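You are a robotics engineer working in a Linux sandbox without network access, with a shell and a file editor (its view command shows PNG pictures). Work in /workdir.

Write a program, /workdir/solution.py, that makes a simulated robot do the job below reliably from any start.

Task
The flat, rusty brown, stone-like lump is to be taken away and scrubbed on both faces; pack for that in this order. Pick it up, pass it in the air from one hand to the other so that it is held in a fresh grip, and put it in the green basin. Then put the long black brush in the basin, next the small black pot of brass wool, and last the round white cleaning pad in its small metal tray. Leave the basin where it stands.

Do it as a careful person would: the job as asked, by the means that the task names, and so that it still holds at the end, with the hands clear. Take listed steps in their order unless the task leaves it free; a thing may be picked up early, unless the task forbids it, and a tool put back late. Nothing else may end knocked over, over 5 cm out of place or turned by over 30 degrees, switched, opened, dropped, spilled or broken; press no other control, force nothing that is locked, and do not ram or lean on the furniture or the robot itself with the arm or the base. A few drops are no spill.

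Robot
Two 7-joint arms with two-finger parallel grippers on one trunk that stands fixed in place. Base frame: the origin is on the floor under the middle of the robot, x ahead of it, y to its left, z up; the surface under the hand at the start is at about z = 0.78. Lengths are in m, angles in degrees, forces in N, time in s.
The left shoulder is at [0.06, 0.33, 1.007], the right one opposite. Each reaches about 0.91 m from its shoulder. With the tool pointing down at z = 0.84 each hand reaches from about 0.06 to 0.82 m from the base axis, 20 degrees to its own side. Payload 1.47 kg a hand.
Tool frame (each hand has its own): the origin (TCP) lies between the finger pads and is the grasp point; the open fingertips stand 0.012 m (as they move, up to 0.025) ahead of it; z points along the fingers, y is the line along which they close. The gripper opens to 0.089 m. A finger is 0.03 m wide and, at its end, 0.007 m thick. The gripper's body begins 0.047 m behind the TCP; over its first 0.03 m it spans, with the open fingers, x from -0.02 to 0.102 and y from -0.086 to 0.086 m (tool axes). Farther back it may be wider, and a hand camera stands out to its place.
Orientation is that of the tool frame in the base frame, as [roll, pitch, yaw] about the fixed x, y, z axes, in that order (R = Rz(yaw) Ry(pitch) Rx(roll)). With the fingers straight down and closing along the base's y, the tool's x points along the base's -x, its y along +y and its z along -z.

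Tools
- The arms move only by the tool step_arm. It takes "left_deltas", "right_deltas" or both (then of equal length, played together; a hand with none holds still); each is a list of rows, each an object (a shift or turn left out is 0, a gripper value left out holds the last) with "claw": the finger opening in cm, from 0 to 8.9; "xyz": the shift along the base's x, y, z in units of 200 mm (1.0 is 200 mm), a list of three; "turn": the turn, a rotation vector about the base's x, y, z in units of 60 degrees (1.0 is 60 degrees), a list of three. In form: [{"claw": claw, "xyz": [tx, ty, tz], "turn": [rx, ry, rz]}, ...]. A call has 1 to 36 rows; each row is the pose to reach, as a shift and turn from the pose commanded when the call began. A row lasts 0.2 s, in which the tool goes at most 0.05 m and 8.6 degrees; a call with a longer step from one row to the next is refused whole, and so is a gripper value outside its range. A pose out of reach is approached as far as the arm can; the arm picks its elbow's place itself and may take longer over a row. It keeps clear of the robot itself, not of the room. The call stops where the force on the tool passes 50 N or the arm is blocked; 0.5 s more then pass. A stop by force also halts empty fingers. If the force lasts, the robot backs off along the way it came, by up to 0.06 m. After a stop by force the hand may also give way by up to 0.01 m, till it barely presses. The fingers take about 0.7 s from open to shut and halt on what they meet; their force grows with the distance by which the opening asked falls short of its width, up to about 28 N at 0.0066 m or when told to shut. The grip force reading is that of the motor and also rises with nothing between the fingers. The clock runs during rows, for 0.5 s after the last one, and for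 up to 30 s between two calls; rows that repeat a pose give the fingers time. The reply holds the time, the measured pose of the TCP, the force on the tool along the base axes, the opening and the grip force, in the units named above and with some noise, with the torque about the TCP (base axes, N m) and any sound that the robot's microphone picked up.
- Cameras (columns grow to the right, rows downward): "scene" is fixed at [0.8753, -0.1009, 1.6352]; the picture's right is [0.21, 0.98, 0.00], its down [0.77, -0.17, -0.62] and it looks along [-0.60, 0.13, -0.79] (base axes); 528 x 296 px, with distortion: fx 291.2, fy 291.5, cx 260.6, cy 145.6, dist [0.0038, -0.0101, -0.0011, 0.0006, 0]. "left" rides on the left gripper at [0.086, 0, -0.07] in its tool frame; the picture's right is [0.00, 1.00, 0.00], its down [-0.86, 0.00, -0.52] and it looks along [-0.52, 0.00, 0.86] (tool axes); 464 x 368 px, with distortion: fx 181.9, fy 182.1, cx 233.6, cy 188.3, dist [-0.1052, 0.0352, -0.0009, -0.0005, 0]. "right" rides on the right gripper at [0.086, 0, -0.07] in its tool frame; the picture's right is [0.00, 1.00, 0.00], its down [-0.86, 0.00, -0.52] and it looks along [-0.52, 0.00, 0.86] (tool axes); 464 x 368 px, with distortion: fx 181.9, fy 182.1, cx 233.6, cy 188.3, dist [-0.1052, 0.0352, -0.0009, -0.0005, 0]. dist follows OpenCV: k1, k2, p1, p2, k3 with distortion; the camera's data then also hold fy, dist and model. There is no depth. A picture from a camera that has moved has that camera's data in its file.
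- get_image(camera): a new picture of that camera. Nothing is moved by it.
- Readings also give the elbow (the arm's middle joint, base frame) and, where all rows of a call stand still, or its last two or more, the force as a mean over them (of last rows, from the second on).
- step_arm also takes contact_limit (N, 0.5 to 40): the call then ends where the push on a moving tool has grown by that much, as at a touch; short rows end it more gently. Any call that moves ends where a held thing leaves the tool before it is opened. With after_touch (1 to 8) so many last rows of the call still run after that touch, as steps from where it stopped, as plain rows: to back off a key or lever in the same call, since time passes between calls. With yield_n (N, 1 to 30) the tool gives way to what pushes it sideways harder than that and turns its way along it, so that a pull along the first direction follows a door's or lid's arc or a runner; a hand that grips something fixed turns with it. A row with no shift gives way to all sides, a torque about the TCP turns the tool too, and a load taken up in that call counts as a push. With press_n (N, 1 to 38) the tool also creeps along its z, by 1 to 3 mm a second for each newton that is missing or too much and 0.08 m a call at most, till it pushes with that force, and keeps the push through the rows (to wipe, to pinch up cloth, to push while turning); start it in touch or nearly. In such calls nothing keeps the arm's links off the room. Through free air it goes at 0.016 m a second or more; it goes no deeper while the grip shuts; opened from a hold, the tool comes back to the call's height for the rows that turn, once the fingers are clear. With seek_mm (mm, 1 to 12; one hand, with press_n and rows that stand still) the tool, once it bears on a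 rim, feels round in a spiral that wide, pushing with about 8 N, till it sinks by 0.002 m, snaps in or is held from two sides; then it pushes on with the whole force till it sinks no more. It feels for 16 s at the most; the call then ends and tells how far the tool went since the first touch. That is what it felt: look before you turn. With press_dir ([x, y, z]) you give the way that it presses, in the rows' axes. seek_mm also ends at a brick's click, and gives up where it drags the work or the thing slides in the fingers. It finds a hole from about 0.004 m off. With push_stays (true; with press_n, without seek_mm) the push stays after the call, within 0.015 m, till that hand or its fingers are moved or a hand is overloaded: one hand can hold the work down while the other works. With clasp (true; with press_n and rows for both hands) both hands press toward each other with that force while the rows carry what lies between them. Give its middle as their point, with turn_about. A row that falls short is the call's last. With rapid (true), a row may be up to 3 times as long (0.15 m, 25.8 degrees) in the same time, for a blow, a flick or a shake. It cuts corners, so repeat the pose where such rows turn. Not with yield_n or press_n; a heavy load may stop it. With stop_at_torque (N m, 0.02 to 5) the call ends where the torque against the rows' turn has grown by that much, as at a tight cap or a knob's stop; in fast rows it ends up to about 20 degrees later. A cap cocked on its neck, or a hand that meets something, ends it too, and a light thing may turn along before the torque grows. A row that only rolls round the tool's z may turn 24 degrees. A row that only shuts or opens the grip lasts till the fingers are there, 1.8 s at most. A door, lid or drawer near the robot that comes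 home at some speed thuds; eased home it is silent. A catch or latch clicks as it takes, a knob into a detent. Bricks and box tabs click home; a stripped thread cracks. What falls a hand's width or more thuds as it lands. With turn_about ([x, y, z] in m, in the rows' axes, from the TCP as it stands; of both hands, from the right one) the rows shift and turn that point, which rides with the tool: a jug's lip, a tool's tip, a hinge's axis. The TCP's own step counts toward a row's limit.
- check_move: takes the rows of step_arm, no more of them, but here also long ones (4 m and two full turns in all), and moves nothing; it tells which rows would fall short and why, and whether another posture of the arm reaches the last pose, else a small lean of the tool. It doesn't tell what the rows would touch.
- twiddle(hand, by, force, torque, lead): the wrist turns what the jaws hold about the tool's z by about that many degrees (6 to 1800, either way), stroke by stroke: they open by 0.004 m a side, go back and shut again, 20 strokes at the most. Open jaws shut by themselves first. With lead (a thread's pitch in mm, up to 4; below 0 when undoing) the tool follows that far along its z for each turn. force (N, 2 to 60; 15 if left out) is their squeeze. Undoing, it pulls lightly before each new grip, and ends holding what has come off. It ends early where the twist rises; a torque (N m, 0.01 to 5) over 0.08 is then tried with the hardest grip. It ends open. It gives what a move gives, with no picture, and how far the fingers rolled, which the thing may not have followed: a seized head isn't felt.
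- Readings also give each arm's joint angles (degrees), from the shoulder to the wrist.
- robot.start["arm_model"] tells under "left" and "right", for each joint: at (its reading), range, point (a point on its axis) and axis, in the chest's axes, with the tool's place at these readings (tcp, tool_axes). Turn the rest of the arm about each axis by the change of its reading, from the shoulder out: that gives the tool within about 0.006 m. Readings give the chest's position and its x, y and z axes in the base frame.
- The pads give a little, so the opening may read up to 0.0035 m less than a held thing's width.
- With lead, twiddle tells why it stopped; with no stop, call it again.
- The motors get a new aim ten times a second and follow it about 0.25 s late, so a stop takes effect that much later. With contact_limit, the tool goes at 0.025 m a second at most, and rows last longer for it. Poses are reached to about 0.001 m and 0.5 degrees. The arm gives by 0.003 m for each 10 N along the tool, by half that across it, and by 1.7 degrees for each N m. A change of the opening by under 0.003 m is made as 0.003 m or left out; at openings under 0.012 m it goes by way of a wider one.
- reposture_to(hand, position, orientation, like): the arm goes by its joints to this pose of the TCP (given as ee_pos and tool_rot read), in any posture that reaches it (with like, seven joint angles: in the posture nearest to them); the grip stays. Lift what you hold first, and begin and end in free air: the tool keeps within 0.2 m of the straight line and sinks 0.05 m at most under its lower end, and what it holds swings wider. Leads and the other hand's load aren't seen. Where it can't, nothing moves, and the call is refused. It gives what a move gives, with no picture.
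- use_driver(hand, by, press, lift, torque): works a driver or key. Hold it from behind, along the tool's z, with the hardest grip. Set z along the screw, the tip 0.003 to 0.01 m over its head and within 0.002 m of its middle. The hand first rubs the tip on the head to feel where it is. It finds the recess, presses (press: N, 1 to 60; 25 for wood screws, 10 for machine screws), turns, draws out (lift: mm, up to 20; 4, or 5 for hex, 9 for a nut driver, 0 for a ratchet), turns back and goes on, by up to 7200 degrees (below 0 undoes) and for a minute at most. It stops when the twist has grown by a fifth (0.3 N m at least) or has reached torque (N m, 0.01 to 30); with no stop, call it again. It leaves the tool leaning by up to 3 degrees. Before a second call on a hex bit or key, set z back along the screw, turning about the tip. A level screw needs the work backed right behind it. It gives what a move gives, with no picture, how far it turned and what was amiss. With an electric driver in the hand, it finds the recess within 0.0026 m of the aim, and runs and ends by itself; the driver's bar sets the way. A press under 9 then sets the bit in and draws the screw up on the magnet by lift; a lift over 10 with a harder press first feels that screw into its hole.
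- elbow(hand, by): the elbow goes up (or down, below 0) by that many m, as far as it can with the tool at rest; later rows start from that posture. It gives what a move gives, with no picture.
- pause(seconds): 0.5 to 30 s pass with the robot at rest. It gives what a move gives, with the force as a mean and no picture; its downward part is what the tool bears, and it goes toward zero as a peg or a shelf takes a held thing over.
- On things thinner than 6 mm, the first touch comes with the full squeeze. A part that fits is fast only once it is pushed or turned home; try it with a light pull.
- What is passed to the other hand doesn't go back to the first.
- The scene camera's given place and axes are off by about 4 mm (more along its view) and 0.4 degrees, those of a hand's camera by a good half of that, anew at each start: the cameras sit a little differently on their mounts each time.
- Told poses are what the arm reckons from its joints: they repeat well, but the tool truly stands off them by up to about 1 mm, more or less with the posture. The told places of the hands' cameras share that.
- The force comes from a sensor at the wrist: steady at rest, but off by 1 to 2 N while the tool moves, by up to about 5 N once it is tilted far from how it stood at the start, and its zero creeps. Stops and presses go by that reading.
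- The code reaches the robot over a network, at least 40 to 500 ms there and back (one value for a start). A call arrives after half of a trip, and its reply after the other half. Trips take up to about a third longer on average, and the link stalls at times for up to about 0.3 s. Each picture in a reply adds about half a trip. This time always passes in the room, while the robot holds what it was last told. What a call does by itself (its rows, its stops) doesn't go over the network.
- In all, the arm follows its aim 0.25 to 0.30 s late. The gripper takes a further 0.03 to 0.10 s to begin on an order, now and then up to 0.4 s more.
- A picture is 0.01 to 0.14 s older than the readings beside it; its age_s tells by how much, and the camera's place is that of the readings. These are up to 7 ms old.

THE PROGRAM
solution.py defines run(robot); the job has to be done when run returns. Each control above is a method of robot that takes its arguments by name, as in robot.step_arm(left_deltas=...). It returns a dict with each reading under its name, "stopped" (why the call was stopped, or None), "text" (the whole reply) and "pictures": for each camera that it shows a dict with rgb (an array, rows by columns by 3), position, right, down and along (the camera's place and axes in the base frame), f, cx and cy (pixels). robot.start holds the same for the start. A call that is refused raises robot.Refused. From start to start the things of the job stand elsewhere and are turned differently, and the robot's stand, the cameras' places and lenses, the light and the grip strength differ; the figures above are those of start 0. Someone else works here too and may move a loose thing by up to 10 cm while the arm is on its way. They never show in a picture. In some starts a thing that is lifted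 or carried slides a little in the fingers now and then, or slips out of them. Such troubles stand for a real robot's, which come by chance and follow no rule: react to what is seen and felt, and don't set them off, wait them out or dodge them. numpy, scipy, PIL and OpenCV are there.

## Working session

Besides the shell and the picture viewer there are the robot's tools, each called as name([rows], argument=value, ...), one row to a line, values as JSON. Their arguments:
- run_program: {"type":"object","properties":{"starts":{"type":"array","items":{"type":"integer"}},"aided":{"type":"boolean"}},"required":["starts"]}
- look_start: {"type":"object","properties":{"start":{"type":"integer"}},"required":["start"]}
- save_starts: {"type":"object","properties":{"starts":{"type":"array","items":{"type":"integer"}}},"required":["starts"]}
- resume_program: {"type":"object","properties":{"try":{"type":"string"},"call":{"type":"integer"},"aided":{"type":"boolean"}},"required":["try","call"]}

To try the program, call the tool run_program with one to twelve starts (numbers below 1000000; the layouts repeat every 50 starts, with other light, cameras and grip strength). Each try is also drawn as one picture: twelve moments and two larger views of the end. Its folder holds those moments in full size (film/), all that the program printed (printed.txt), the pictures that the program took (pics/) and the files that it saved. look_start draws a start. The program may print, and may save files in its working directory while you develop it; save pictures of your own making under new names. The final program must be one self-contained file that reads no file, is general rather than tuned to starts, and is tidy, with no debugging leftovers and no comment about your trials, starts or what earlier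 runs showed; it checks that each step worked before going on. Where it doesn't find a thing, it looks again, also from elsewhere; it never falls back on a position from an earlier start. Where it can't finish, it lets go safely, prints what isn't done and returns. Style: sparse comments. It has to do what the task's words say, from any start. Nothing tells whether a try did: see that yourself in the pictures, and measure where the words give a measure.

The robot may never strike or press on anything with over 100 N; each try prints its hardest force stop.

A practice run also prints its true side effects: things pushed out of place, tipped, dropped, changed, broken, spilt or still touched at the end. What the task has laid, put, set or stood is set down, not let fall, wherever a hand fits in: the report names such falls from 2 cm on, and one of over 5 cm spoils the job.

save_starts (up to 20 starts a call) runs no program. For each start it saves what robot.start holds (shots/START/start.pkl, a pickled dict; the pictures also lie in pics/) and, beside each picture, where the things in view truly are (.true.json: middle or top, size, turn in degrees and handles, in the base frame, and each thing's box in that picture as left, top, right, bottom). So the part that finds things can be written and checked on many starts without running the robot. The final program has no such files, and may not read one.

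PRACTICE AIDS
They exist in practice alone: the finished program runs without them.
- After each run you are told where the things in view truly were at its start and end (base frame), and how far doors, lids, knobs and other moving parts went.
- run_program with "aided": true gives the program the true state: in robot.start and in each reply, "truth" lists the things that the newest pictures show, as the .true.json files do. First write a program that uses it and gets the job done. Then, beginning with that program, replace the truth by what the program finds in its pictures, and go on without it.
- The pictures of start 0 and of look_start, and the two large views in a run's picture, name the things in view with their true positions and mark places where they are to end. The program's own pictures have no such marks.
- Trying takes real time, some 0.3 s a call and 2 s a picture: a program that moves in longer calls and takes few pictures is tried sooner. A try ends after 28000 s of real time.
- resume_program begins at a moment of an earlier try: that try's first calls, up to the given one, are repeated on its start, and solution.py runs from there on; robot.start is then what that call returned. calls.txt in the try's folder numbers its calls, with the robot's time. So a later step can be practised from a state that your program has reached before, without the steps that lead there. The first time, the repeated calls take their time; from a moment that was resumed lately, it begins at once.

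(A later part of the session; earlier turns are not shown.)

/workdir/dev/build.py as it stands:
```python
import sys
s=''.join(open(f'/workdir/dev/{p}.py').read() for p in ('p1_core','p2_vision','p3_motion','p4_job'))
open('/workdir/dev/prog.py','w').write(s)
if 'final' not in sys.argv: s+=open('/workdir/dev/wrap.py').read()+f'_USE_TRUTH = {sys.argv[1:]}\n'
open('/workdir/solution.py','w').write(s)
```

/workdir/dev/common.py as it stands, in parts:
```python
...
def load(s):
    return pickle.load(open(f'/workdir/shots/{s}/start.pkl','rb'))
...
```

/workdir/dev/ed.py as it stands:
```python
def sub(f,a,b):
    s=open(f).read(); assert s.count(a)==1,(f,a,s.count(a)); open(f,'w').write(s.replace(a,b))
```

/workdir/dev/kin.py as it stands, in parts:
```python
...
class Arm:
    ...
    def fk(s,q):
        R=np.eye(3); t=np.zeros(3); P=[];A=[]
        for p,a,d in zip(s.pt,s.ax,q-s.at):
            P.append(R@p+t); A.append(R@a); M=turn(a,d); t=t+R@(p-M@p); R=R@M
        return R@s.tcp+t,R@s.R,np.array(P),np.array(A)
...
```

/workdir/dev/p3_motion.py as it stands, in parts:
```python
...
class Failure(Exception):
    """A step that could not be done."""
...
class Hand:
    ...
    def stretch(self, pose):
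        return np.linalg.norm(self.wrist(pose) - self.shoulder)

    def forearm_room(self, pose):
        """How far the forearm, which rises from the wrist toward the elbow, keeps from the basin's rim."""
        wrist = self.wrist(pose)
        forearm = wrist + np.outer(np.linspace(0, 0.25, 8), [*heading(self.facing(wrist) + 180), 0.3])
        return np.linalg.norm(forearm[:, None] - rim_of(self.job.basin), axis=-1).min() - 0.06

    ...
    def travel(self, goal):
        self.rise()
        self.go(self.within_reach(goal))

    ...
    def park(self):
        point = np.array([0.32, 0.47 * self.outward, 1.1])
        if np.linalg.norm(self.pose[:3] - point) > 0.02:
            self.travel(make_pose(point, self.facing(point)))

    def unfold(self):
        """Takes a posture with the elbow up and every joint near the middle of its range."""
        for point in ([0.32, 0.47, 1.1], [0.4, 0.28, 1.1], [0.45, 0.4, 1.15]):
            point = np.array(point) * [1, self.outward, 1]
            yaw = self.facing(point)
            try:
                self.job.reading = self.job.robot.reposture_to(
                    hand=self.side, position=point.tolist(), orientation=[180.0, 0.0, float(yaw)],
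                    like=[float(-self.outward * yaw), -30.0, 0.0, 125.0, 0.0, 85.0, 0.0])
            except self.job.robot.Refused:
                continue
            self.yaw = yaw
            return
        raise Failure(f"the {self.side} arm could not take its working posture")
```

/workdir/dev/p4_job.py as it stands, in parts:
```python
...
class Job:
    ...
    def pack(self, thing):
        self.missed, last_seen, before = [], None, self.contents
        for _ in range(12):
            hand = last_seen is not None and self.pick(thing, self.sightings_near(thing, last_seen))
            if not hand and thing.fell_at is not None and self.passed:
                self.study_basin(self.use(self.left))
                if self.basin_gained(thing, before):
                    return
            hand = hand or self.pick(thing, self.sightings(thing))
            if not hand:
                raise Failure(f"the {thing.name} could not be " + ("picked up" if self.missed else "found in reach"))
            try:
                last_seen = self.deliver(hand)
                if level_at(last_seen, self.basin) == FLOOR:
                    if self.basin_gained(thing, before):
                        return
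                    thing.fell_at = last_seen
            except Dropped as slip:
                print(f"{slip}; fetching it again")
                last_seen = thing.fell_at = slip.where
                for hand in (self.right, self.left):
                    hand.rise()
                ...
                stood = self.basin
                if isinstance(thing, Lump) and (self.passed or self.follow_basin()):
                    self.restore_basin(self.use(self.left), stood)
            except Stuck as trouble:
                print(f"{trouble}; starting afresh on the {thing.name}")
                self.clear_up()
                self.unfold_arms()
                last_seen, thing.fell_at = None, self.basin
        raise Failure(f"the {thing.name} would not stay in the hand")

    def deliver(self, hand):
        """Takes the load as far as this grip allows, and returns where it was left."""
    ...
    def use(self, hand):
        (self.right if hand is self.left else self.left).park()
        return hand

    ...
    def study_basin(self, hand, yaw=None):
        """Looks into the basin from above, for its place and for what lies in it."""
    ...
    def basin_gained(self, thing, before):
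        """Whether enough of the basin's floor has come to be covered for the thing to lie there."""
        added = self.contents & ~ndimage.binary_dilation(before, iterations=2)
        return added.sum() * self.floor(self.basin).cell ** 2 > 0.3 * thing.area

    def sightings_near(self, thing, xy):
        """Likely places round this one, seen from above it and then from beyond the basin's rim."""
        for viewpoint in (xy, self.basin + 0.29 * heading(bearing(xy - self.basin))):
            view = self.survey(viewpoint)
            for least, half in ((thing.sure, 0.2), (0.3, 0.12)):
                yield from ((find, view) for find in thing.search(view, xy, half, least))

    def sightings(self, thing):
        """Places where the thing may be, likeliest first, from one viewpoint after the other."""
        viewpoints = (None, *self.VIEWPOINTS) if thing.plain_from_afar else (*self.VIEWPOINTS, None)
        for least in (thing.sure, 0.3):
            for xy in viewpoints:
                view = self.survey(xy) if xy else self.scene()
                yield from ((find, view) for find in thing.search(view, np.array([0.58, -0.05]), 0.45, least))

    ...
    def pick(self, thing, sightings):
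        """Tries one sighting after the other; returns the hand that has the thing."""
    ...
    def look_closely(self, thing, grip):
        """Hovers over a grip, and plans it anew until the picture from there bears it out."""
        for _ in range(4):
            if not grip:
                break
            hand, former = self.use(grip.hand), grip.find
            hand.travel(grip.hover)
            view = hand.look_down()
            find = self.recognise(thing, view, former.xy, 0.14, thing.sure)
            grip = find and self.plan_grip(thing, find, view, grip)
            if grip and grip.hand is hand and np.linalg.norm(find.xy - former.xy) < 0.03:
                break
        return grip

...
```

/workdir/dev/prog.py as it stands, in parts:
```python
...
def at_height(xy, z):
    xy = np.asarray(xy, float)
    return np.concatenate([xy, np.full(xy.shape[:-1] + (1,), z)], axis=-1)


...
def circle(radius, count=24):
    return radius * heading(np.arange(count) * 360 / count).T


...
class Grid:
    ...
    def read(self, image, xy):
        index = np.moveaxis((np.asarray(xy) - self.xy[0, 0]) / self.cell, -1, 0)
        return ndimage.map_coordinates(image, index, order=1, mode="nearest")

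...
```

```bash
cd /workdir/dev; cat wrap.py; python t_arm.py 067
```

```text
# ================= development wrapper =================
import sys as _sys, pickle as _pickle, traceback as _tb, time as _time
_run = run
_WAS = {}; _REC = []; _TRUTH = {}; _LAST = {}
_NAMES = {'Lump': 'rusty scrap iron lump', 'Brush': 'flux brush', 'Pot': 'brass wool tip cleaner', 'Pad': 'alcohol pad'}
def _r(x, n=3): return np.round(np.asarray(x, float), n).tolist()
class _Proxy:
    def __init__(s, robot): s.r = robot; s.start = robot.start; s.Refused = robot.Refused; s.n = 0; s.t = 0
    def __getattr__(s, name):
        def call(**k):
            s.n += 1
            r = getattr(s.r, name)(**k)
            s.t = r.get('time', s.t)
            for line in r.get('text', '').splitlines():
                if 'leant' in line or 'out of reach' in line or ('hardest press' in line or 'stops so far' in line) and line != _WAS.get(line[:5]):
                    _WAS[line[:5]] = line
                    print(f'  LEANT call {s.n} {line[:150]} elbows {r.get("left_elbow")} {r.get("right_elbow")}')
            _LAST['now'] = {t['name']: t for t in r.get('truth', []) if 'centre' in t}
            for n, t in _LAST['now'].items():
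                old = _WAS.get(n); _WAS[n] = t; job = _LAST.get('job')
                held = job and job.to_do and n == _NAMES[type(job.to_do[0]).__name__] and (job.left.load or job.right.load)
                d = old and np.linalg.norm(np.array(t['centre']) - old['centre'])
                if old and d > 0.006 and n != 'insulation offcut' and not held and not _WAS.get(('held', n)): print(f'  MOVED call {s.n} {n} {old["centre"]} -> {t["centre"]} d {d:.3f} yaw {old.get("yaw")} -> {t.get("yaw")} tilt {t.get("tilt")}')
                _WAS['held', n] = bool(held)
            job = _LAST.get('job')
            if job and job.to_do:
                t = _LAST['now'].get(_NAMES[type(job.to_do[0]).__name__])
                for h in (job.left, job.right):
                    if not h.load: _WAS.pop(h.side, None)
                    elif t and h.side + '_ee_pos' in r:
                        ax = Rotation.from_euler('xyz', r[h.side+'_tool_rot'], degrees=True).as_matrix()
                        now = (np.array(t['centre']) - r[h.side+'_ee_pos']) @ ax * 1000
                        old = _WAS.get(h.side); _WAS[h.side] = now, t['tilt'], s.t
                        if old and np.linalg.norm(now - old[0]) > 2.2 and not k.get('contact_limit') and 'claw' not in str(k):
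                            print(f'  SLID call {s.n} t {old[2]:.0f}-{s.t:.0f} {h.side} {job.to_do[0].name} {_r(old[0],0)} -> {_r(now,0)} tilt {old[1]} -> {t["tilt"]} z {t["centre"][2]} w {r[h.side+"_gripper_width"]} {(r.get("stopped") or "")[:90]}')
            if name == 'get_image':
                _LAST['pic'] = r['pictures'][k['camera']]; _LAST['cam'] = k['camera']
                _LAST['truth'] = {t['name']: t for t in r.get('truth', []) if 'centre' in t}
                _TRUTH.update(_LAST['truth'])
            return r
        return call
def _wrap(cls, name, after=None, before=None):
    f = getattr(cls, name)
    def g(*a, **k):
        if before: before(*a, **k)
        r = f(*a, **k)
        if after: after(r, *a, **k)
        return r
    setattr(cls, name, g)
def _caller(skip=()):
    return [f.name for f in _tb.extract_stack() if f.name not in ('g', '_caller', '_seen', '<lambda>', 'look', 'scene', 'look_down')][-1]
def _seen(view, obj, *a, **k):
    view.id = len(_REC); view.truth = _LAST['truth']; job = _LAST['job']
    _REC.append(dict(view=dict(view.__dict__, rgb=view.rgb.astype('u1'), clear=view.clear.astype('u1')), cam=_LAST['cam'], by=_caller(), thing=type(job.to_do[0]).__name__ if job.to_do else None,
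                     known=dict(_TRUTH), left=job.left.pose, right=job.right.pose, widths=(job.left.width, job.right.width), basin=job.basin, call=job.robot.n))
    print(f'  pic {view.id} {_LAST["cam"]} {_REC[-1]["by"]} call {job.robot.n}')
def _moved(r, h, goal, touch=None):
    R = h.job.reading; e = h.pose - goal; x = ''
    t = h.job.to_do and _LAST.get('now', {}).get(_NAMES[type(h.job.to_do[0]).__name__])
    if t and np.linalg.norm(t['centre']-h.pose[:3]) < 0.1: x = f"IN {_r(in_tool(np.array(t['centre']), h.pose)*1000,0)} tilt {t['tilt']} yaw {wrap(t['yaw']-h.pose[5]):.0f}"
    print(f'  [{h.job.robot.n} {R["time"]:.0f}s] {h.side[0]} {_r(goal[:3])} {_r(goal[3:],0)} {"T" if touch else ""} err {_r(e[:3]*1000,1)} {np.abs(e[3:]).max():.1f} w {h.width} q {_r(R[h.side+"_joint angles"],0)} F {R[h.side+"_contact_force"]} {x} {(r or "")[:(170 if "blocked" in (r or "") else 70)]}')
def _found(r, thing, view, near, half, least):
    t = view.truth.get(_NAMES[type(thing).__name__])
    for f in r[:3]:
        print(f'  find {thing.name} pic {view.id} score {f.score:.2f} {_r(f.xy)} ang {f.angle:.0f} roll {f.roll}', t and f'ERR {_r((f.xy-t["centre"][:2])*1000,1)} yaw {wrap(f.angle-t["yaw"]):.1f} tilt {t["tilt"]}')
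    if not r: print(f'  find {thing.name} pic {view.id} none', t and t['centre'])
def _true_find(thing, view, near, half):
    t = view.truth.get(_NAMES[type(thing).__name__])
    if not t or np.abs(np.array(t['centre'][:2]) - near).max() > half: return []
    return [Find(1.0, np.array(t['centre'][:2]), t['yaw'] if isinstance(thing, Brush) else 0.0)]
def run(robot):
    out = _sys.stdout; _sys.stdout = open('log.txt', 'w'); t0 = _time.process_time()
    for cls in (Lump, Brush, Pot, Pad):
        if cls.__name__ in _USE_TRUTH: cls.find = _true_find
    _wrap(Thing, 'search', _found)
    _wrap(Job, '__init__', lambda r, job, robot: (_LAST.update(job=job), print('offsets', _r(job.left.mount.offset()*1000,1), _r(job.right.mount.offset()*1000,1), 'tints', _r(job.left.tint), _r(job.right.tint), _r(job.scene_tint))))
    _wrap(Hand, 'look', _seen); _wrap(Job, 'scene', _seen); _wrap(Hand, 'glide', _moved)
    _wrap(Hand, 'squeeze', lambda r, h: print('  squeeze', h.side, h.width, h.job.reading[h.side+'_gripper_force'], h.job.reading[h.side+'_contact_force']))
    _wrap(Hand, 'unfold', lambda r, h: print('  unfold', h.side, _r(h.pose), h.job.reading[h.side+'_joint angles']))
    _wrap(Job, 'plan_grip', lambda r, *a: print('  grip', r and (r.hand.side, _r(r.pose[:3]), _r(r.pose[3:],0), r.aside is not None and ('ASIDE', _r(r.aside)))))
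    _wrap(Job, 'plan_place', lambda r, job, *a: print('  place', _r(r.pose[:3]), _r(r.pose[3:],0), 'rel', _r(r.xy-job.basin), 'room', _r(r.room)))
    _wrap(Job, 'basin_gained', lambda r, job, th, before: print('  gained', r, round((job.contents & ~ndimage.binary_dilation(before, iterations=2)).sum()*0.04, 1)))
    _wrap(Job, 'follow_basin', lambda r, job: print('  follow', r))
    _wrap(Job, 'study_basin', lambda r, job, *a: print('  basin', _r(job.basin), 'basin' in _TRUTH and _r((job.basin-_TRUTH['basin']['centre'][:2])*1000,1), 'taken cm2', job.contents.sum()*0.04))
    _wrap(Hand, 'slip_out', lambda r, h: _moved(h.job.reading['stopped'], h, h.pose))
    def held(r, lump, views, centre, axes, tool):
        t = views[-1].truth.get(_NAMES['Lump'])
        print('  held: shift', _r((r[0]-centre)@tool*1000,1), 'turn', _r(Rotation.from_matrix(r[1]@axes.T).as_rotvec(degrees=True)@tool,1), 'agree %.2f' % r[2], t and ('ERR', _r((r[0]-t['centre'])@tool*1000,1), t['tilt'], round(np.degrees(np.arccos(r[1][2,2])))))
    _wrap(Lump, 'fit_held', held)
    def reviewed(r, b, load, view, pose):
        t = view.truth.get(_NAMES['Brush'])
        print('  review: swing', load.swing, 'middle', _r(load.body.mean(axis=0)*1000,0), t and ('TRUE', _r(in_tool(np.array(t['centre']), pose)*1000,0), t['tilt']))
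    _wrap(Brush, 'review', reviewed)
    for name in ('pack', 'pick', 'close_on', 'pass_over', 'put_in_basin', 'bring_nearer', 'slide_clear', 'put_back', 'clear_up'):
        _wrap(Job, name, before=lambda job, *a, name=name: print(name.upper(), job.to_do and job.to_do[0].name))
    try: _run(_Proxy(robot))
    except Exception: _tb.print_exc(file=_sys.stdout)
    finally:
        _pickle.dump(_REC, open('rec.pkl', 'wb')); print('cpu %.0f s' % (_time.process_time()-t0), 'pics', len(_REC), 'calls', _LAST['job'].robot.n)
        _sys.stdout.close(); _sys.stdout = out
        L = open('log.txt').read().splitlines()
        print('\n'.join(l[:200] for l in L[1:] if l[0] != ' ' and not l.split()[0].isupper())[-600:])
0.079 0.109 0.067 0.036 067_start794 109 l [0.908, 0.137, 0.806] [47.0, -17.0, -20.0]
0.084 0.117 0.068 0.036 067_start744 98 l [0.907, 0.134, 0.806] [47.0, -17.0, -20.0]
0.093 0.137 0.08 0.033 067_start769 99 l [0.909, 0.189, 0.807] [42.0, -15.0, -20.0]
0.105 0.138 0.095 0.032 067_start719 102 l [0.909, 0.188, 0.807] [42.0, -15.0, -20.0]
0.106 0.147 0.107 0.032 067_start732 107 l [0.906, 0.275, 0.807] [40.0, 0.0, 0.0]
0.126 0.41 0.133 0.062 067_start709 108 l [0.406, 0.092, 0.799] [25.0, -1.0, -2.0]
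0.127 0.429 0.129 0.046 067_start739 114 l [0.407, 0.14, 0.799] [25.0, -3.0, -6.0]
0.145 0.347 0.111 0.044 067_start794 131 l [0.414, -0.219, 0.794] [48.0, -15.0, -17.0]
0.145 0.431 0.092 0.067 067_start732 38 l [0.395, 0.129, 0.809] [0.0, -48.0, 0.0]
0.147 0.348 0.114 0.043 067_start744 105 l [0.413, -0.218, 0.794] [48.0, -14.0, -17.0]
0.149 0.44 0.082 0.082 067_start709 40 l [0.341, 0.026, 0.81] [0.0, -48.0, 0.0]
0.15 0.436 0.097 0.066 067_start769 40 l [0.389, 0.13, 0.811] [0.0, -48.0, 0.0]
0.151 0.439 0.09 0.074 067_start704 39 l [0.343, 0.078, 0.809] [0.0, -48.0, 0.0]
0.152 0.158 0.163 0.023 067_start709 99 l [0.83, 0.082, 0.807] [23.0, -9.0, -20.0]
0.152 0.435 0.096 0.068 067_start719 39 l [0.387, 0.125, 0.81] [0.0, -48.0, 0.0]
0.152 0.439 0.089 0.076 067_start739 47 l [0.343, 0.077, 0.809] [0.0, -48.0, 0.0]
0.154 0.439 0.095 0.072 067_start794 39 l [0.387, 0.078, 0.81] [0.0, -48.0, 0.0]
0.154 0.439 0.096 0.071 067_start744 39 l [0.387, 0.078, 0.81] [0.0, -48.0, 0.0]
0.156 0.449 0.11 0.069 067_start704 40 l [0.343, 0.112, 0.832] [-0.0, -48.0, -0.0]
0.157 0.152 0.169 0.019 067_start739 105 l [0.86, 0.179, 0.807] [25.0, -4.0, -10.0]
0.157 0.442 0.115 0.063 067_start732 39 l [0.395, 0.162, 0.831] [-0.0, -48.0, -0.0]
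0.157 0.452 0.113 0.067 067_start744 40 l [0.388, 0.113, 0.836] [0.0, -48.0, -0.0]
elbow
0.079 0.109 0.067 0.036 067_start794 109 l [0.908, 0.137, 0.806] [47.0, -17.0, -20.0]
0.08 0.114 0.067 0.037 067_start794 124 l [0.907, 0.137, 0.806] [47.0, -17.0, -20.0]
0.084 0.117 0.068 0.036 067_start744 98 l [0.907, 0.134, 0.806] [47.0, -17.0, -20.0]
0.103 0.134 0.092 0.039 067_start794 123 l [0.907, 0.137, 0.836] [47.0, -17.0, -20.0]
```

```bash
cd /workdir/dev; cat > t_elb.py <<'E'
import re,glob,ast,pickle,sys,numpy as np
from kin import Arm
import prog as P
s=pickle.load(open('/workdir/shots/0/start.pkl','rb')); A={'l':Arm(s,'left'),'r':Arm(s,'right')}
for f in sorted(sum([glob.glob(f'/workdir/runs/{p}*/log.txt') for p in sys.argv[1:]],[])):
    basin=None; print(f)
    for l in open(f):
        m=re.match(r'  basin (\[.*?\])',l)
        if m: basin=np.array(ast.literal_eval(m.group(1)))
        m=re.match(r'  \[(\d+) \d+s\] ([lr]) (\[.*?\]) (\[.*?\]).* q (\[.*?\])',l)
        if m and basin is not None:
            h=m.group(2); q=np.array(ast.literal_eval(m.group(5))); p,R,J,ax=A[h].fk(q)
            if p[0]<0.75: continue
            rim=P.at_height(basin+P.circle(0.158,72),P.RIM_TOP)
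            fa=J[5]+np.outer(np.linspace(0,0.3,13),ax[4]*np.sign(ax[4]@(J[3]-J[5])))
            d=np.linalg.norm(fa[:,None]-rim,axis=-1).min()
            print('  ',m.group(1),h,m.group(3),m.group(4),'q',q.astype(int).tolist(),'elbow',J[3].round(3),'wrist',J[5].round(3),'d',round(d,3))
E
python t_elb.py 067_start794 067_start744 067_start769; ls -d /workdir/runs/066*; 
```

```text
/workdir/runs/067_start744/log.txt
   91 l [0.835, 0.161, 0.935] [47.0, -17.0, -20.0] q [-144, -49, 147, 77, 77, 20, -61] elbow [0.279 0.206 1.166] wrist [0.614 0.176 1.066] d 0.193
   94 l [0.835, 0.161, 0.935] [47.0, -17.0, -20.0] q [-144, -49, 147, 77, 76, 21, -60] elbow [0.279 0.206 1.166] wrist [0.614 0.176 1.066] d 0.193
   95 l [0.907, 0.135, 0.846] [47.0, -17.0, -20.0] q [-153, -78, 144, 41, 73, 24, -44] elbow [0.337 0.224 1.026] wrist [0.676 0.161 0.959] d 0.115
   97 l [0.907, 0.134, 0.836] [47.0, -17.0, -20.0] q [-154, -80, 144, 39, 73, 24, -43] elbow [0.339 0.228 1.016] wrist [0.678 0.165 0.947] d 0.105
   98 l [0.907, 0.134, 0.806] [47.0, -17.0, -20.0] q [-155, -84, 144, 35, 73, 23, -42] elbow [0.341 0.233 0.995] wrist [0.677 0.163 0.923] d 0.084
   101 l [0.906, 0.134, 0.935] [47.0, -17.0, -20.0] q [-151, -71, 137, 43, 70, 32, -38] elbow [0.33  0.221 1.066] wrist [0.677 0.167 1.043] d 0.182
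/workdir/runs/067_start769/log.txt
   92 l [0.845, 0.226, 0.935] [43.0, -25.0, -30.0] q [-150, -50, 142, 74, 87, 38, -78] elbow [0.293 0.233 1.164] wrist [0.635 0.254 1.087] d 0.223
   95 l [0.843, 0.213, 0.935] [42.0, -15.0, -20.0] q [-143, -53, 135, 74, 78, 34, -58] elbow [0.287 0.206 1.154] wrist [0.63  0.219 1.082] d 0.213
   96 l [0.909, 0.189, 0.847] [42.0, -15.0, -20.0] q [-156, -78, 135, 40, 77, 35, -44] elbow [0.344 0.244 1.032] wrist [0.691 0.215 0.985] d 0.136
   98 l [0.909, 0.189, 0.837] [42.0, -15.0, -20.0] q [-156, -80, 135, 38, 77, 34, -44] elbow [0.344 0.244 1.021] wrist [0.69  0.206 0.972] d 0.124
   99 l [0.909, 0.189, 0.807] [42.0, -15.0, -20.0] q [-157, -84, 136, 36, 78, 32, -43] elbow [0.346 0.248 1.   ] wrist [0.689 0.208 0.935] d 0.093
   102 l [0.909, 0.189, 0.935] [42.0, -16.0, -20.0] q [-155, -72, 130, 40, 74, 42, -38] elbow [0.339 0.244 1.066] wrist [0.689 0.217 1.064] d 0.197
/workdir/runs/067_start794/log.txt
   102 l [0.832, 0.163, 0.935] [52.0, -19.0, -20.0] q [-143, -48, 147, 79, 94, 18, -77] elbow [0.274 0.204 1.17 ] wrist [0.608 0.172 1.065] d 0.189
   105 l [0.836, 0.164, 0.935] [47.0, -17.0, -20.0] q [-141, -50, 142, 77, 82, 23, -62] elbow [0.275 0.197 1.164] wrist [0.613 0.174 1.071] d 0.197
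   106 l [0.908, 0.138, 0.846] [47.0, -17.0, -20.0] q [-153, -80, 139, 39, 76, 27, -43] elbow [0.339 0.227 1.019] wrist [0.679 0.168 0.958] d 0.112
   108 l [0.908, 0.137, 0.836] [47.0, -17.0, -20.0] q [-153, -81, 139, 38, 77, 26, -43] elbow [0.339 0.227 1.014] wrist [0.679 0.164 0.952] d 0.106
   109 l [0.908, 0.137, 0.806] [47.0, -17.0, -20.0] q [-155, -86, 139, 33, 77, 24, -42] elbow [0.342 0.237 0.988] wrist [0.679 0.167 0.92 ] d 0.079
   113 l [0.908, 0.137, 0.935] [47.0, -17.0, -20.0] q [-151, -72, 133, 42, 74, 34, -38] elbow [0.332 0.223 1.064] wrist [0.679 0.174 1.047] d 0.185
   115 l [0.802, 0.161, 1.023] [21.0, -5.0, -13.0] q [-146, -58, 120, 42, 54, 75, -15] elbow [0.303 0.221 1.14 ] wrist [0.639 0.174 1.23 ] d 0.325
   117 l [0.835, 0.164, 0.935] [47.0, -17.0, -20.0] q [-138, -53, 136, 77, 86, 26, -63] elbow [0.275 0.185 1.153] wrist [0.614 0.176 1.063] d 0.19
   120 l [0.836, 0.163, 0.935] [47.0, -17.0, -20.0] q [-138, -53, 136, 77, 86, 27, -63] elbow [0.275 0.185 1.153] wrist [0.614 0.176 1.063] d 0.19
   121 l [0.908, 0.137, 0.846] [47.0, -17.0, -20.0] q [-152, -81, 134, 39, 82, 28, -43] elbow [0.338 0.225 1.017] wrist [0.68 0.17 0.96] d 0.112
   123 l [0.907, 0.137, 0.836] [47.0, -17.0, -20.0] q [-152, -82, 134, 39, 83, 28, -44] elbow [0.338 0.225 1.012] wrist [0.679 0.17  0.949] d 0.103
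   124 l [0.907, 0.137, 0.806] [47.0, -17.0, -20.0] q [-153, -86, 135, 34, 83, 26, -44] elbow [0.339 0.229 0.99 ] wrist [0.677 0.159 0.924] d 0.08
   127 l [0.907, 0.136, 0.935] [47.0, -17.0, -20.0] q [-149, -73, 128, 42, 79, 35, -39] elbow [0.329 0.216 1.062] wrist [0.677 0.166 1.05 ] d 0.184
/workdir/runs/066_start601
/workdir/runs/066_start602
/workdir/runs/066_start603
/workdir/runs/066_start605
/workdir/runs/066_start654
/workdir/runs/066_start669
/workdir/runs/066_start682
/workdir/runs/066_start694
```

```bash
cd /workdir/dev; python t_elb.py 066_start694 066_start669 066_start682; ls -d /workdir/runs/*_start*44 /workdir/runs/*_start*94
```

```text
/workdir/runs/066_start669/log.txt
   167 l [0.846, 0.227, 0.935] [48.0, -27.0, -30.0] q [-17, 48, 33, 83, 31, 7, -63] elbow [0.305 0.375 1.17 ] wrist [0.619 0.283 1.044] d 0.182
   170 l [0.844, 0.214, 0.935] [42.0, -15.0, -20.0] q [5, 43, 4, 80, 24, 14, -34] elbow [0.297 0.306 1.186] wrist [0.622 0.255 1.065] d 0.197
   171 l [0.91, 0.19, 0.847] [42.0, -15.0, -20.0] q [8, 72, 2, 44, 20, 22, -28] elbow [0.352 0.287 1.048] wrist [0.689 0.234 0.967] d 0.139
   173 l [0.909, 0.19, 0.837] [42.0, -15.0, -20.0] q [8, 72, 2, 45, 20, 20, -28] elbow [0.352 0.287 1.048] wrist [0.688 0.234 0.961] d 0.135
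   174 l [0.909, 0.19, 0.807] [42.0, -15.0, -20.0] q [8, 76, 2, 42, 20, 19, -29] elbow [0.354 0.287 1.027] wrist [0.688 0.234 0.935] d 0.114
   177 l [0.909, 0.19, 0.935] [42.0, -15.0, -20.0] q [9, 63, -1, 45, 18, 29, -24] elbow [0.341 0.287 1.093] wrist [0.687 0.235 1.061] d 0.212
/workdir/runs/066_start682/log.txt
   179 l [0.845, 0.27, 0.935] [40.0, 0.0, -0.0] q [-6, 44, 14, 77, -28, 22, 23] elbow [0.3   0.343 1.182] wrist [0.633 0.301 1.079] d 0.223
   182 l [0.841, 0.274, 0.935] [40.0, 0.0, -0.0] q [-6, 43, 14, 79, -28, 21, 23] elbow [0.297 0.342 1.187] wrist [0.628 0.299 1.077] d 0.219
   183 l [0.905, 0.274, 0.847] [40.0, 0.0, -0.0] q [-2, 68, 12, 48, -26, 26, 18] elbow [0.351 0.329 1.069] wrist [0.692 0.299 0.993] d 0.175
   185 l [0.905, 0.273, 0.837] [40.0, 0.0, -0.0] q [-2, 69, 12, 48, -26, 25, 19] elbow [0.352 0.329 1.064] wrist [0.692 0.299 0.982] d 0.167
   186 l [0.905, 0.273, 0.807] [40.0, 0.0, -0.0] q [-2, 73, 12, 47, -26, 22, 18] elbow [0.355 0.33  1.044] wrist [0.691 0.3   0.944] d 0.14
   189 l [0.906, 0.273, 0.935] [40.0, -0.0, -0.0] q [-2, 61, 14, 47, -23, 33, 15] elbow [0.341 0.327 1.105] wrist [0.689 0.292 1.078] d 0.235
/workdir/runs/066_start694/log.txt
   130 l [0.833, 0.151, 0.935] [49.0, -9.0, -10.0] q [5, 44, 7, 82, -36, 5, 32] elbow [0.299 0.303 1.182] wrist [0.616 0.235 1.045] d 0.182
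   133 l [0.832, 0.149, 0.935] [49.0, -9.0, -10.0] q [6, 44, 6, 83, -37, 4, 34] elbow [0.299 0.3   1.182] wrist [0.613 0.232 1.039] d 0.175
   134 l [0.908, 0.136, 0.846] [49.0, -9.0, -10.0] q [7, 73, 12, 45, -34, 14, 25] elbow [0.352 0.283 1.044] wrist [0.682 0.204 0.955] d 0.134
   136 l [0.909, 0.136, 0.836] [49.0, -9.0, -10.0] q [7, 76, 13, 42, -33, 14, 23] elbow [0.353 0.282 1.028] wrist [0.683 0.203 0.94 ] d 0.122
   137 l [0.909, 0.136, 0.806] [49.0, -9.0, -10.0] q [7, 80, 12, 39, -33, 13, 23] elbow [0.354 0.283 1.007] wrist [0.684 0.21  0.913] d 0.103
   140 l [0.908, 0.136, 0.935] [49.0, -9.0, -10.0] q [6, 65, 15, 47, -31, 21, 20] elbow [0.344 0.287 1.085] wrist [0.68  0.2   1.035] d 0.193
/workdir/runs/017_start44
/workdir/runs/018_start44
/workdir/runs/027_start144
/workdir/runs/034_start394
/workdir/runs/035_start394
/workdir/runs/036_start394
/workdir/runs/037_start444
/workdir/runs/037_start494
/workdir/runs/038_start544
/workdir/runs/044_start1044
/workdir/runs/051_start1044
/workdir/runs/051_start494
/workdir/runs/055_start494
/workdir/runs/065_start644
/workdir/runs/066_start694
/workdir/runs/067_start744
/workdir/runs/067_start794
```

```bash
cd /workdir/dev; mkdir -p bak13; cp p?_*.py wrap.py bak13/; cat ed.py; python - <<'E'
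from ed import sub
sub('p4_job.py','''            hand = last_seen is not None and self.pick(thing, self.sightings_near(thing, last_seen))
            if not hand and thing.fell_at is not None and self.passed:
                self.study_basin(self.use(self.left))
                if self.basin_gained(thing, before):
                    return
            hand = hand or self.pick(thing, self.sightings(thing))
            if not hand:
                raise Failure(f"the {thing.name} could not be " + ("picked up" if self.missed else "found in reach"))
            try:
                last_seen = self.deliver(hand)
''','''            try:
                hand = last_seen is not None and self.pick(thing, self.sightings_near(thing, last_seen))
                if not hand and thing.fell_at is not None and self.passed:
                    self.study_basin(self.use(self.left))
                    if self.basin_gained(thing, before):
                        return
                hand = hand or self.pick(thing, self.sightings(thing))
                if not hand:
                    raise Failure(f"the {thing.name} could not be {'picked up' if self.missed else 'found in reach'}")
                last_seen = self.deliver(hand)
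''')
sub('p4_job.py','''raise Failure(f"the {thing.name} would not stay in the hand")''','''raise Failure(f"the {thing.name} could not be brought into the basin")''')
sub('p4_job.py','''            hand, former = self.use(grip.hand), grip.find
            hand.travel(grip.hover)
''','''            hand, former = self.use(grip.hand), grip.find
            hand.prepare_for(grip.pose)
            hand.travel(grip.hover)
''')
sub('p3_motion.py','''    def unfold(self):
''','''    def prepare_for(self, pose):
        """An upper arm that has rolled over carries the elbow low, so it is rolled back before a long, low reach."""
        rolled_over = abs(self.job.reading[self.side + "_joint angles"][2]) > 90
        if rolled_over and self.stretch(pose) > 0.55 and self.forearm_room(pose) < 0.08:
            self.park()
            self.unfold()

    def unfold(self):
''')
E
python build.py; python -c "import ast;ast.parse(open('/workdir/solution.py').read())"; awk 'length>120' prog.py
```

```text
def sub(f,a,b):
    s=open(f).read(); assert s.count(a)==1,(f,a,s.count(a)); open(f,'w').write(s.replace(a,b))
```

run_program(starts=[844,894,819,869,832,804,839,809], aided=true)

```text
start 844: the program ran to its end; ended at 341 s after 144 calls; force stops 0; side effects: none; picture: runs/068_start844/film.png
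truly, at the start (base frame, m): rusty scrap iron lump middle [0.425, -0.091, 0.792], turned 86.0 degrees; basin top [0.39, 0.13, 0.784], turned 90.0 degrees; flux brush middle [0.67, -0.015, 0.789], turned 94.0 degrees; brass wool tip cleaner middle [0.655, 0.139, 0.795], turned 23.0 degrees; alcohol pad middle [0.914, 0.135, 0.787], turned -3.0 degrees; basin middle [0.39, 0.13, 0.833], turned 90.0 degrees; lid middle [0.57, -0.07, 0.798], turned 90.0 degrees; insulating tape middle [0.55, -0.165, 0.789], turned 90.0 degrees; rosin tin middle [0.57, -0.07, 0.79], turned 90.0 degrees
truly, at the end (base frame, m): rusty scrap iron lump middle [0.393, 0.079, 0.796], turned 36.0 degrees; basin top [0.39, 0.13, 0.784], turned 90.0 degrees; flux brush middle [0.344, 0.135, 0.793], turned 79.0 degrees; brass wool tip cleaner middle [0.398, 0.178, 0.799], turned 51.0 degrees; alcohol pad middle [0.464, 0.126, 0.791], turned -127.0 degrees; cross screwdriver middle [0.28, -0.45, 0.795], turned 90.0 degrees; soldering station plug middle [0.57, 0.653, 0.88], turned 0.0 degrees; soldering station middle [0.594, 0.38, 0.83], turned 90.0 degrees; soldering station cord middle [0.564, 0.56, 0.794]; anode cap middle [0.595, -0.445, 0.787], turned 90.0 degrees; basin middle [0.39, 0.13, 0.833], turned 90.0 degrees; tube neck board middle [0.585, -0.281, 0.789], turned 90.0 degrees
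truly, parts that move: temperature dial turns from 0 (shut) to 270 (open) degrees: 0 at the start, 0 to 0 on the way, 0 at the end; soldering station switch turns from -12 (shut) to 12 (open) degrees: -12 at the start, -12 to -12 on the way, -12 at the end; lighter lever slides from 0 (shut) to 3 (open) mm: -0 at the start, -0 to -0 on the way, -0 at the end
All four things are in the basin.
cpu 17 s pics 32 calls 144

start 894: the program ran to its end; ended at 364 s after 141 calls; force stops 0; side effects: none; picture: runs/068_start894/film.png
truly, at the start (base frame, m): rusty scrap iron lump middle [0.425, -0.091, 0.792], turned 86.0 degrees; basin top [0.39, 0.13, 0.784], turned 90.0 degrees; flux brush middle [0.67, -0.015, 0.789], turned 94.0 degrees; brass wool tip cleaner middle [0.655, 0.139, 0.795], turned 23.0 degrees; alcohol pad middle [0.914, 0.135, 0.787], turned -3.0 degrees; basin middle [0.39, 0.13, 0.833], turned 90.0 degrees; insulating tape middle [0.55, -0.165, 0.789], turned 90.0 degrees; lid middle [0.57, -0.07, 0.798], turned 90.0 degrees; rosin tin middle [0.57, -0.07, 0.79], turned 90.0 degrees; tube neck board middle [0.585, -0.281, 0.789], turned 90.0 degrees; soldering iron middle [0.623, 0.23, 0.825], turned -180.0 degrees; solder reel middle [0.616, 0.028, 0.794], turned 70.0 degrees; soldering station middle [0.594, 0.38, 0.83], turned 90.0 degrees; soldering iron stand middle [0.63, 0.23, 0.807], turned 90.0 degrees
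truly, at the end (base frame, m): rusty scrap iron lump middle [0.391, 0.081, 0.796], turned 34.0 degrees; basin top [0.39, 0.13, 0.784], turned 90.0 degrees; flux brush middle [0.339, 0.14, 0.793], turned 79.0 degrees; brass wool tip cleaner middle [0.393, 0.181, 0.799], turned 52.0 degrees; alcohol pad middle [0.46, 0.143, 0.791], turned -112.0 degrees; cross screwdriver middle [0.28, -0.45, 0.795], turned 90.0 degrees; soldering station plug middle [0.57, 0.653, 0.88], turned 0.0 degrees; soldering station middle [0.594, 0.38, 0.83], turned 90.0 degrees; soldering station cord middle [0.564, 0.56, 0.794]; basin middle [0.39, 0.13, 0.833], turned 90.0 degrees
truly, parts that move: soldering station switch turns from -12 (shut) to 12 (open) degrees: -12 at the start, -12 to -12 on the way, -12 at the end; temperature dial turns from 0 (shut) to 270 (open) degrees: 0 at the start, 0 to 0 on the way, 0 at the end; lighter lever slides from 0 (shut) to 3 (open) mm: -0 at the start, -0 to -0 on the way, -0 at the end
All four things are in the basin.
cpu 15 s pics 31 calls 141

start 819: the program ran to its end; ended at 367 s after 138 calls; force stops 0; side effects: none; picture: runs/068_start819/film.png
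truly, at the start (base frame, m): rusty scrap iron lump middle [0.287, -0.169, 0.792], turned -171.0 degrees; basin top [0.39, 0.18, 0.784], turned 90.0 degrees; flux brush middle [0.67, 0.035, 0.789], turned 94.0 degrees; brass wool tip cleaner middle [0.621, 0.189, 0.795], turned -106.0 degrees; alcohol pad middle [0.913, 0.188, 0.787], turned 13.0 degrees; basin middle [0.39, 0.18, 0.833], turned 90.0 degrees; soldering station middle [0.594, 0.43, 0.83], turned 90.0 degrees; soldering iron middle [0.623, 0.28, 0.825], turned -180.0 degrees; soldering iron stand middle [0.63, 0.28, 0.807], turned 90.0 degrees; insulating tape middle [0.55, -0.115, 0.789], turned 90.0 degrees; lid middle [0.57, -0.02, 0.798], turned 90.0 degrees; soldering station switch middle [0.661, 0.394, 0.814], turned to -12.0 degrees (shut -12.0, open 12.0)
truly, at the end (base frame, m): rusty scrap iron lump middle [0.387, 0.127, 0.796], turned 160.0 degrees; basin top [0.39, 0.18, 0.784], turned 90.0 degrees; flux brush middle [0.332, 0.184, 0.793], turned 85.0 degrees; brass wool tip cleaner middle [0.387, 0.229, 0.799], turned -99.0 degrees; alcohol pad middle [0.442, 0.169, 0.791], turned 162.0 degrees; cross screwdriver middle [0.28, -0.4, 0.795], turned 90.0 degrees; soldering station middle [0.594, 0.43, 0.83], turned 90.0 degrees; soldering station plug middle [0.57, 0.703, 0.88], turned 0.0 degrees; basin middle [0.39, 0.18, 0.833], turned 90.0 degrees; soldering station cord middle [0.564, 0.61, 0.794]; anode cap middle [0.595, -0.395, 0.787], turned 90.0 degrees; tube screw middle [0.621, -0.632, 0.837], turned 99.0 degrees; degaussing lead middle [0.649, -0.506, 0.8]
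truly, parts that move: soldering station switch turns from -12 (shut) to 12 (open) degrees: -12 at the start, -12 to -12 on the way, -12 at the end; temperature dial turns from 0 (shut) to 270 (open) degrees: 0 at the start, 0 to 0 on the way, 0 at the end; lighter lever slides from 0 (shut) to 3 (open) mm: -0 at the start, -0 to -0 on the way, -0 at the end
All four things are in the basin.
cpu 14 s pics 28 calls 138

start 869: the program ran to its end; ended at 359 s after 136 calls; force stops 0; side effects: none; picture: runs/068_start869/film.png
truly, at the start (base frame, m): rusty scrap iron lump middle [0.287, -0.169, 0.792], turned -171.0 degrees; basin top [0.39, 0.18, 0.784], turned 90.0 degrees; flux brush middle [0.67, 0.035, 0.789], turned 94.0 degrees; brass wool tip cleaner middle [0.621, 0.189, 0.795], turned -106.0 degrees; alcohol pad middle [0.913, 0.188, 0.787], turned 13.0 degrees; basin middle [0.39, 0.18, 0.833], turned 90.0 degrees; insulating tape middle [0.55, -0.115, 0.789], turned 90.0 degrees; lid middle [0.57, -0.02, 0.798], turned 90.0 degrees; rosin tin middle [0.57, -0.02, 0.79], turned 90.0 degrees; tube neck board middle [0.585, -0.231, 0.789], turned 90.0 degrees; solder reel middle [0.616, 0.078, 0.794], turned 70.0 degrees; cross screwdriver middle [0.28, -0.4, 0.795], turned 90.0 degrees
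truly, at the end (base frame, m): rusty scrap iron lump middle [0.39, 0.133, 0.796], turned 156.0 degrees; basin top [0.39, 0.18, 0.784], turned 90.0 degrees; flux brush middle [0.336, 0.186, 0.793], turned 86.0 degrees; brass wool tip cleaner middle [0.394, 0.232, 0.799], turned -110.0 degrees; alcohol pad middle [0.449, 0.168, 0.791], turned 141.0 degrees; cross screwdriver middle [0.28, -0.4, 0.795], turned 90.0 degrees; soldering station middle [0.594, 0.43, 0.83], turned 90.0 degrees; soldering station plug middle [0.57, 0.703, 0.88], turned 0.0 degrees; basin middle [0.39, 0.18, 0.833], turned 90.0 degrees; soldering station cord middle [0.564, 0.61, 0.794]; anode cap middle [0.595, -0.395, 0.787], turned 90.0 degrees; tube screw middle [0.621, -0.632, 0.837], turned 99.0 degrees; degaussing lead middle [0.649, -0.506, 0.8]
truly, parts that move: temperature dial turns from 0 (shut) to 270 (open) degrees: 0 at the start, 0 to 0 on the way, 0 at the end; soldering station switch turns from -12 (shut) to 12 (open) degrees: -12 at the start, -12 to -12 on the way, -12 at the end; lighter lever slides from 0 (shut) to 3 (open) mm: -0 at the start, -0 to -0 on the way, -0 at the end
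All four things are in the basin.
cpu 14 s pics 28 calls 136

start 832: the program ran to its end; ended at 348 s after 142 calls; force stops 0; side effects: none; picture: runs/068_start832/film.png
truly, at the start (base frame, m): rusty scrap iron lump middle [0.348, -0.112, 0.792], turned -93.0 degrees; basin top [0.39, 0.18, 0.784], turned 90.0 degrees; flux brush middle [0.67, 0.035, 0.789], turned 94.0 degrees; brass wool tip cleaner middle [0.651, 0.182, 0.795], turned -44.0 degrees; alcohol pad middle [0.908, 0.274, 0.787], turned 90.0 degrees; basin middle [0.39, 0.18, 0.833], turned 90.0 degrees; insulating tape middle [0.55, -0.115, 0.789], turned 90.0 degrees; lid middle [0.57, -0.02, 0.798], turned 90.0 degrees
truly, at the end (base frame, m): rusty scrap iron lump middle [0.392, 0.131, 0.796], turned -141.0 degrees; basin top [0.39, 0.18, 0.784], turned 90.0 degrees; flux brush middle [0.338, 0.185, 0.793], turned 86.0 degrees; brass wool tip cleaner middle [0.389, 0.229, 0.799], turned -108.0 degrees; alcohol pad middle [0.462, 0.192, 0.791], turned 179.0 degrees; cross screwdriver middle [0.28, -0.4, 0.795], turned 90.0 degrees; soldering station middle [0.594, 0.43, 0.83], turned 90.0 degrees; soldering station plug middle [0.57, 0.703, 0.88], turned 0.0 degrees; basin middle [0.39, 0.18, 0.833], turned 90.0 degrees; soldering station cord middle [0.564, 0.61, 0.794]; anode cap middle [0.595, -0.395, 0.787], turned 90.0 degrees; degaussing lead middle [0.649, -0.506, 0.8]
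truly, parts that move: soldering station switch turns from -12 (shut) to 12 (open) degrees: -12 at the start, -12 to -12 on the way, -12 at the end; temperature dial turns from 0 (shut) to 270 (open) degrees: 0 at the start, 0 to 0 on the way, 0 at the end; bench power supply switch turns from -12 (shut) to 12 (open) degrees: -12 at the start, -12 to -12 on the way, -12 at the end; fume fan switch turns from -12 (shut) to 12 (open) degrees: -12 at the start, -12 to -12 on the way, -12 at the end
All four things are in the basin.
cpu 15 s pics 31 calls 142

start 804: the program ran to its end; ended at 372 s after 139 calls; force stops 0; side effects: none; picture: runs/068_start804/film.png
truly, at the start (base frame, m): rusty scrap iron lump middle [0.367, -0.123, 0.792], turned -6.0 degrees; basin top [0.34, 0.13, 0.784], turned 90.0 degrees; flux brush middle [0.836, 0.128, 0.789], turned 64.0 degrees; brass wool tip cleaner middle [0.54, 0.13, 0.795], turned 90.0 degrees; alcohol pad middle [0.66, 0.107, 0.787], turned -145.0 degrees; basin middle [0.34, 0.13, 0.833], turned 90.0 degrees; soldering station middle [0.544, 0.38, 0.83], turned 90.0 degrees; soldering iron middle [0.573, 0.23, 0.825], turned -180.0 degrees; lid middle [0.52, -0.07, 0.798], turned 90.0 degrees; insulating tape middle [0.5, -0.165, 0.789], turned 90.0 degrees; soldering iron stand middle [0.58, 0.23, 0.807], turned 90.0 degrees; solder reel middle [0.566, 0.028, 0.794], turned 70.0 degrees
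truly, at the end (base frame, m): rusty scrap iron lump middle [0.342, 0.084, 0.796], turned -140.0 degrees; basin top [0.34, 0.13, 0.784], turned 90.0 degrees; flux brush middle [0.289, 0.135, 0.793], turned 85.0 degrees; brass wool tip cleaner middle [0.338, 0.18, 0.799], turned 85.0 degrees; alcohol pad middle [0.406, 0.144, 0.791], turned 69.0 degrees; cross screwdriver middle [0.23, -0.45, 0.795], turned 90.0 degrees; soldering station plug middle [0.52, 0.653, 0.88], turned 0.0 degrees; soldering station middle [0.544, 0.38, 0.83], turned 90.0 degrees; soldering station cord middle [0.514, 0.56, 0.794]; anode cap middle [0.545, -0.445, 0.787], turned 90.0 degrees; degaussing lead middle [0.599, -0.556, 0.8]; tube screw middle [0.571, -0.682, 0.837], turned 99.0 degrees; temperature dial middle [0.618, 0.398, 0.813], turned to 0.0 degrees (shut 0.0, open 270.0); tube neck board middle [0.535, -0.281, 0.789], turned 90.0 degrees; basin middle [0.34, 0.13, 0.833], turned 90.0 degrees
truly, parts that move: temperature dial turns from 0 (shut) to 270 (open) degrees: 0 at the start, 0 to 0 on the way, 0 at the end; soldering station switch turns from -12 (shut) to 12 (open) degrees: -12 at the start, -12 to -12 on the way, -12 at the end; lighter lever slides from 0 (shut) to 3 (open) mm: -0 at the start, -0 to -0 on the way, -0 at the end
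All four things are in the basin.
cpu 15 s pics 29 calls 139

start 839: the program ran to its end; ended at 280 s after 113 calls; force stops 0; side effects: none; picture: runs/068_start839/film.png
truly, at the start (base frame, m): rusty scrap iron lump middle [0.289, -0.135, 0.792], turned -87.0 degrees; basin top [0.34, 0.13, 0.784], turned 90.0 degrees; flux brush middle [0.62, -0.015, 0.789], turned 94.0 degrees; brass wool tip cleaner middle [0.62, 0.128, 0.795], turned -74.0 degrees; alcohol pad middle [0.86, 0.178, 0.787], turned 147.0 degrees; basin middle [0.34, 0.13, 0.833], turned 90.0 degrees; lid middle [0.52, -0.07, 0.798], turned 90.0 degrees; insulating tape middle [0.5, -0.165, 0.789], turned 90.0 degrees; rosin tin middle [0.52, -0.07, 0.79], turned 90.0 degrees; soldering station middle [0.544, 0.38, 0.83], turned 90.0 degrees
truly, at the end (base frame, m): rusty scrap iron lump middle [0.346, 0.081, 0.796], turned -142.0 degrees; basin top [0.34, 0.13, 0.784], turned 90.0 degrees; flux brush middle [0.289, 0.134, 0.793], turned 85.0 degrees; brass wool tip cleaner middle [0.341, 0.176, 0.799], turned -59.0 degrees; alcohol pad middle [0.404, 0.139, 0.791], turned 161.0 degrees; cross screwdriver middle [0.23, -0.45, 0.795], turned 90.0 degrees; soldering station plug middle [0.52, 0.653, 0.88], turned 0.0 degrees; soldering station middle [0.544, 0.38, 0.83], turned 90.0 degrees; soldering station cord middle [0.514, 0.56, 0.794]; anode cap middle [0.545, -0.445, 0.787], turned 90.0 degrees; degaussing lead middle [0.599, -0.556, 0.8]; tube screw middle [0.57, -0.682, 0.837], turned 99.0 degrees; temperature dial middle [0.619, 0.398, 0.813], turned to 0.0 degrees (shut 0.0, open 270.0); tube neck board middle [0.535, -0.281, 0.789], turned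 90.0 degrees; basin middle [0.34, 0.13, 0.833], turned 90.0 degrees
truly, parts that move: temperature dial turns from 0 (shut) to 270 (open) degrees: 0 at the start, 0 to 0 on the way, 0 at the end; soldering station switch turns from -12 (shut) to 12 (open) degrees: -12 at the start, -12 to -12 on the way, -12 at the end; lighter lever slides from 0 (shut) to 3 (open) mm: -0 at the start, -0 to -0 on the way, -0 at the end
All four things are in the basin.
cpu 14 s pics 25 calls 113

start 809: the program ran to its end; ended at 281 s after 113 calls; force stops 0; side effects: none; picture: runs/068_start809/film.png
truly, at the start (base frame, m): rusty scrap iron lump middle [0.245, -0.182, 0.792], turned -9.0 degrees; basin top [0.34, 0.08, 0.784], turned 90.0 degrees; flux brush middle [0.629, -0.038, 0.789], turned 91.0 degrees; brass wool tip cleaner middle [0.643, 0.089, 0.795], turned 179.0 degrees; alcohol pad middle [0.831, 0.081, 0.787], turned 19.0 degrees; basin middle [0.34, 0.08, 0.833], turned 90.0 degrees; lid middle [0.52, -0.12, 0.798], turned 90.0 degrees; insulating tape middle [0.5, -0.215, 0.789], turned 90.0 degrees; rosin tin middle [0.52, -0.12, 0.79], turned 90.0 degrees; solder reel middle [0.566, -0.022, 0.794], turned 70.0 degrees; soldering iron middle [0.573, 0.18, 0.825], turned -180.0 degrees; soldering station middle [0.544, 0.33, 0.83], turned 90.0 degrees; tube neck board middle [0.535, -0.331, 0.789], turned 90.0 degrees; soldering iron stand middle [0.58, 0.18, 0.807], turned 90.0 degrees; soldering station switch middle [0.611, 0.294, 0.814], turned to -12.0 degrees (shut -12.0, open 12.0)
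truly, at the end (base frame, m): rusty scrap iron lump middle [0.343, 0.036, 0.796], turned -145.0 degrees; basin top [0.34, 0.08, 0.784], turned 90.0 degrees; flux brush middle [0.293, 0.082, 0.793], turned 78.0 degrees; brass wool tip cleaner middle [0.346, 0.129, 0.799], turned -173.0 degrees; alcohol pad middle [0.408, 0.092, 0.791], turned 37.0 degrees; cross screwdriver middle [0.23, -0.5, 0.795], turned 90.0 degrees; soldering station cord middle [0.514, 0.51, 0.794]; soldering station middle [0.544, 0.33, 0.83], turned 90.0 degrees; anode cap middle [0.545, -0.495, 0.787], turned 90.0 degrees; tube neck board middle [0.535, -0.331, 0.789], turned 90.0 degrees; degaussing lead middle [0.599, -0.606, 0.8]; temperature dial middle [0.618, 0.348, 0.813], turned to 0.0 degrees (shut 0.0, open 270.0); insulating tape middle [0.5, -0.215, 0.789], turned 90.0 degrees; soldering station switch middle [0.611, 0.294, 0.814], turned to -12.0 degrees (shut -12.0, open 12.0)
truly, parts that move: soldering station switch turns from -12 (shut) to 12 (open) degrees: -12 at the start, -12 to -12 on the way, -12 at the end; temperature dial turns from 0 (shut) to 270 (open) degrees: 0 at the start, 0 to 0 on the way, 0 at the end; lighter lever slides from 0 (shut) to 3 (open) mm: -0 at the start, -0 to -0 on the way, -0 at the end
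All four things are in the basin.
cpu 13 s pics 24 calls 113
```

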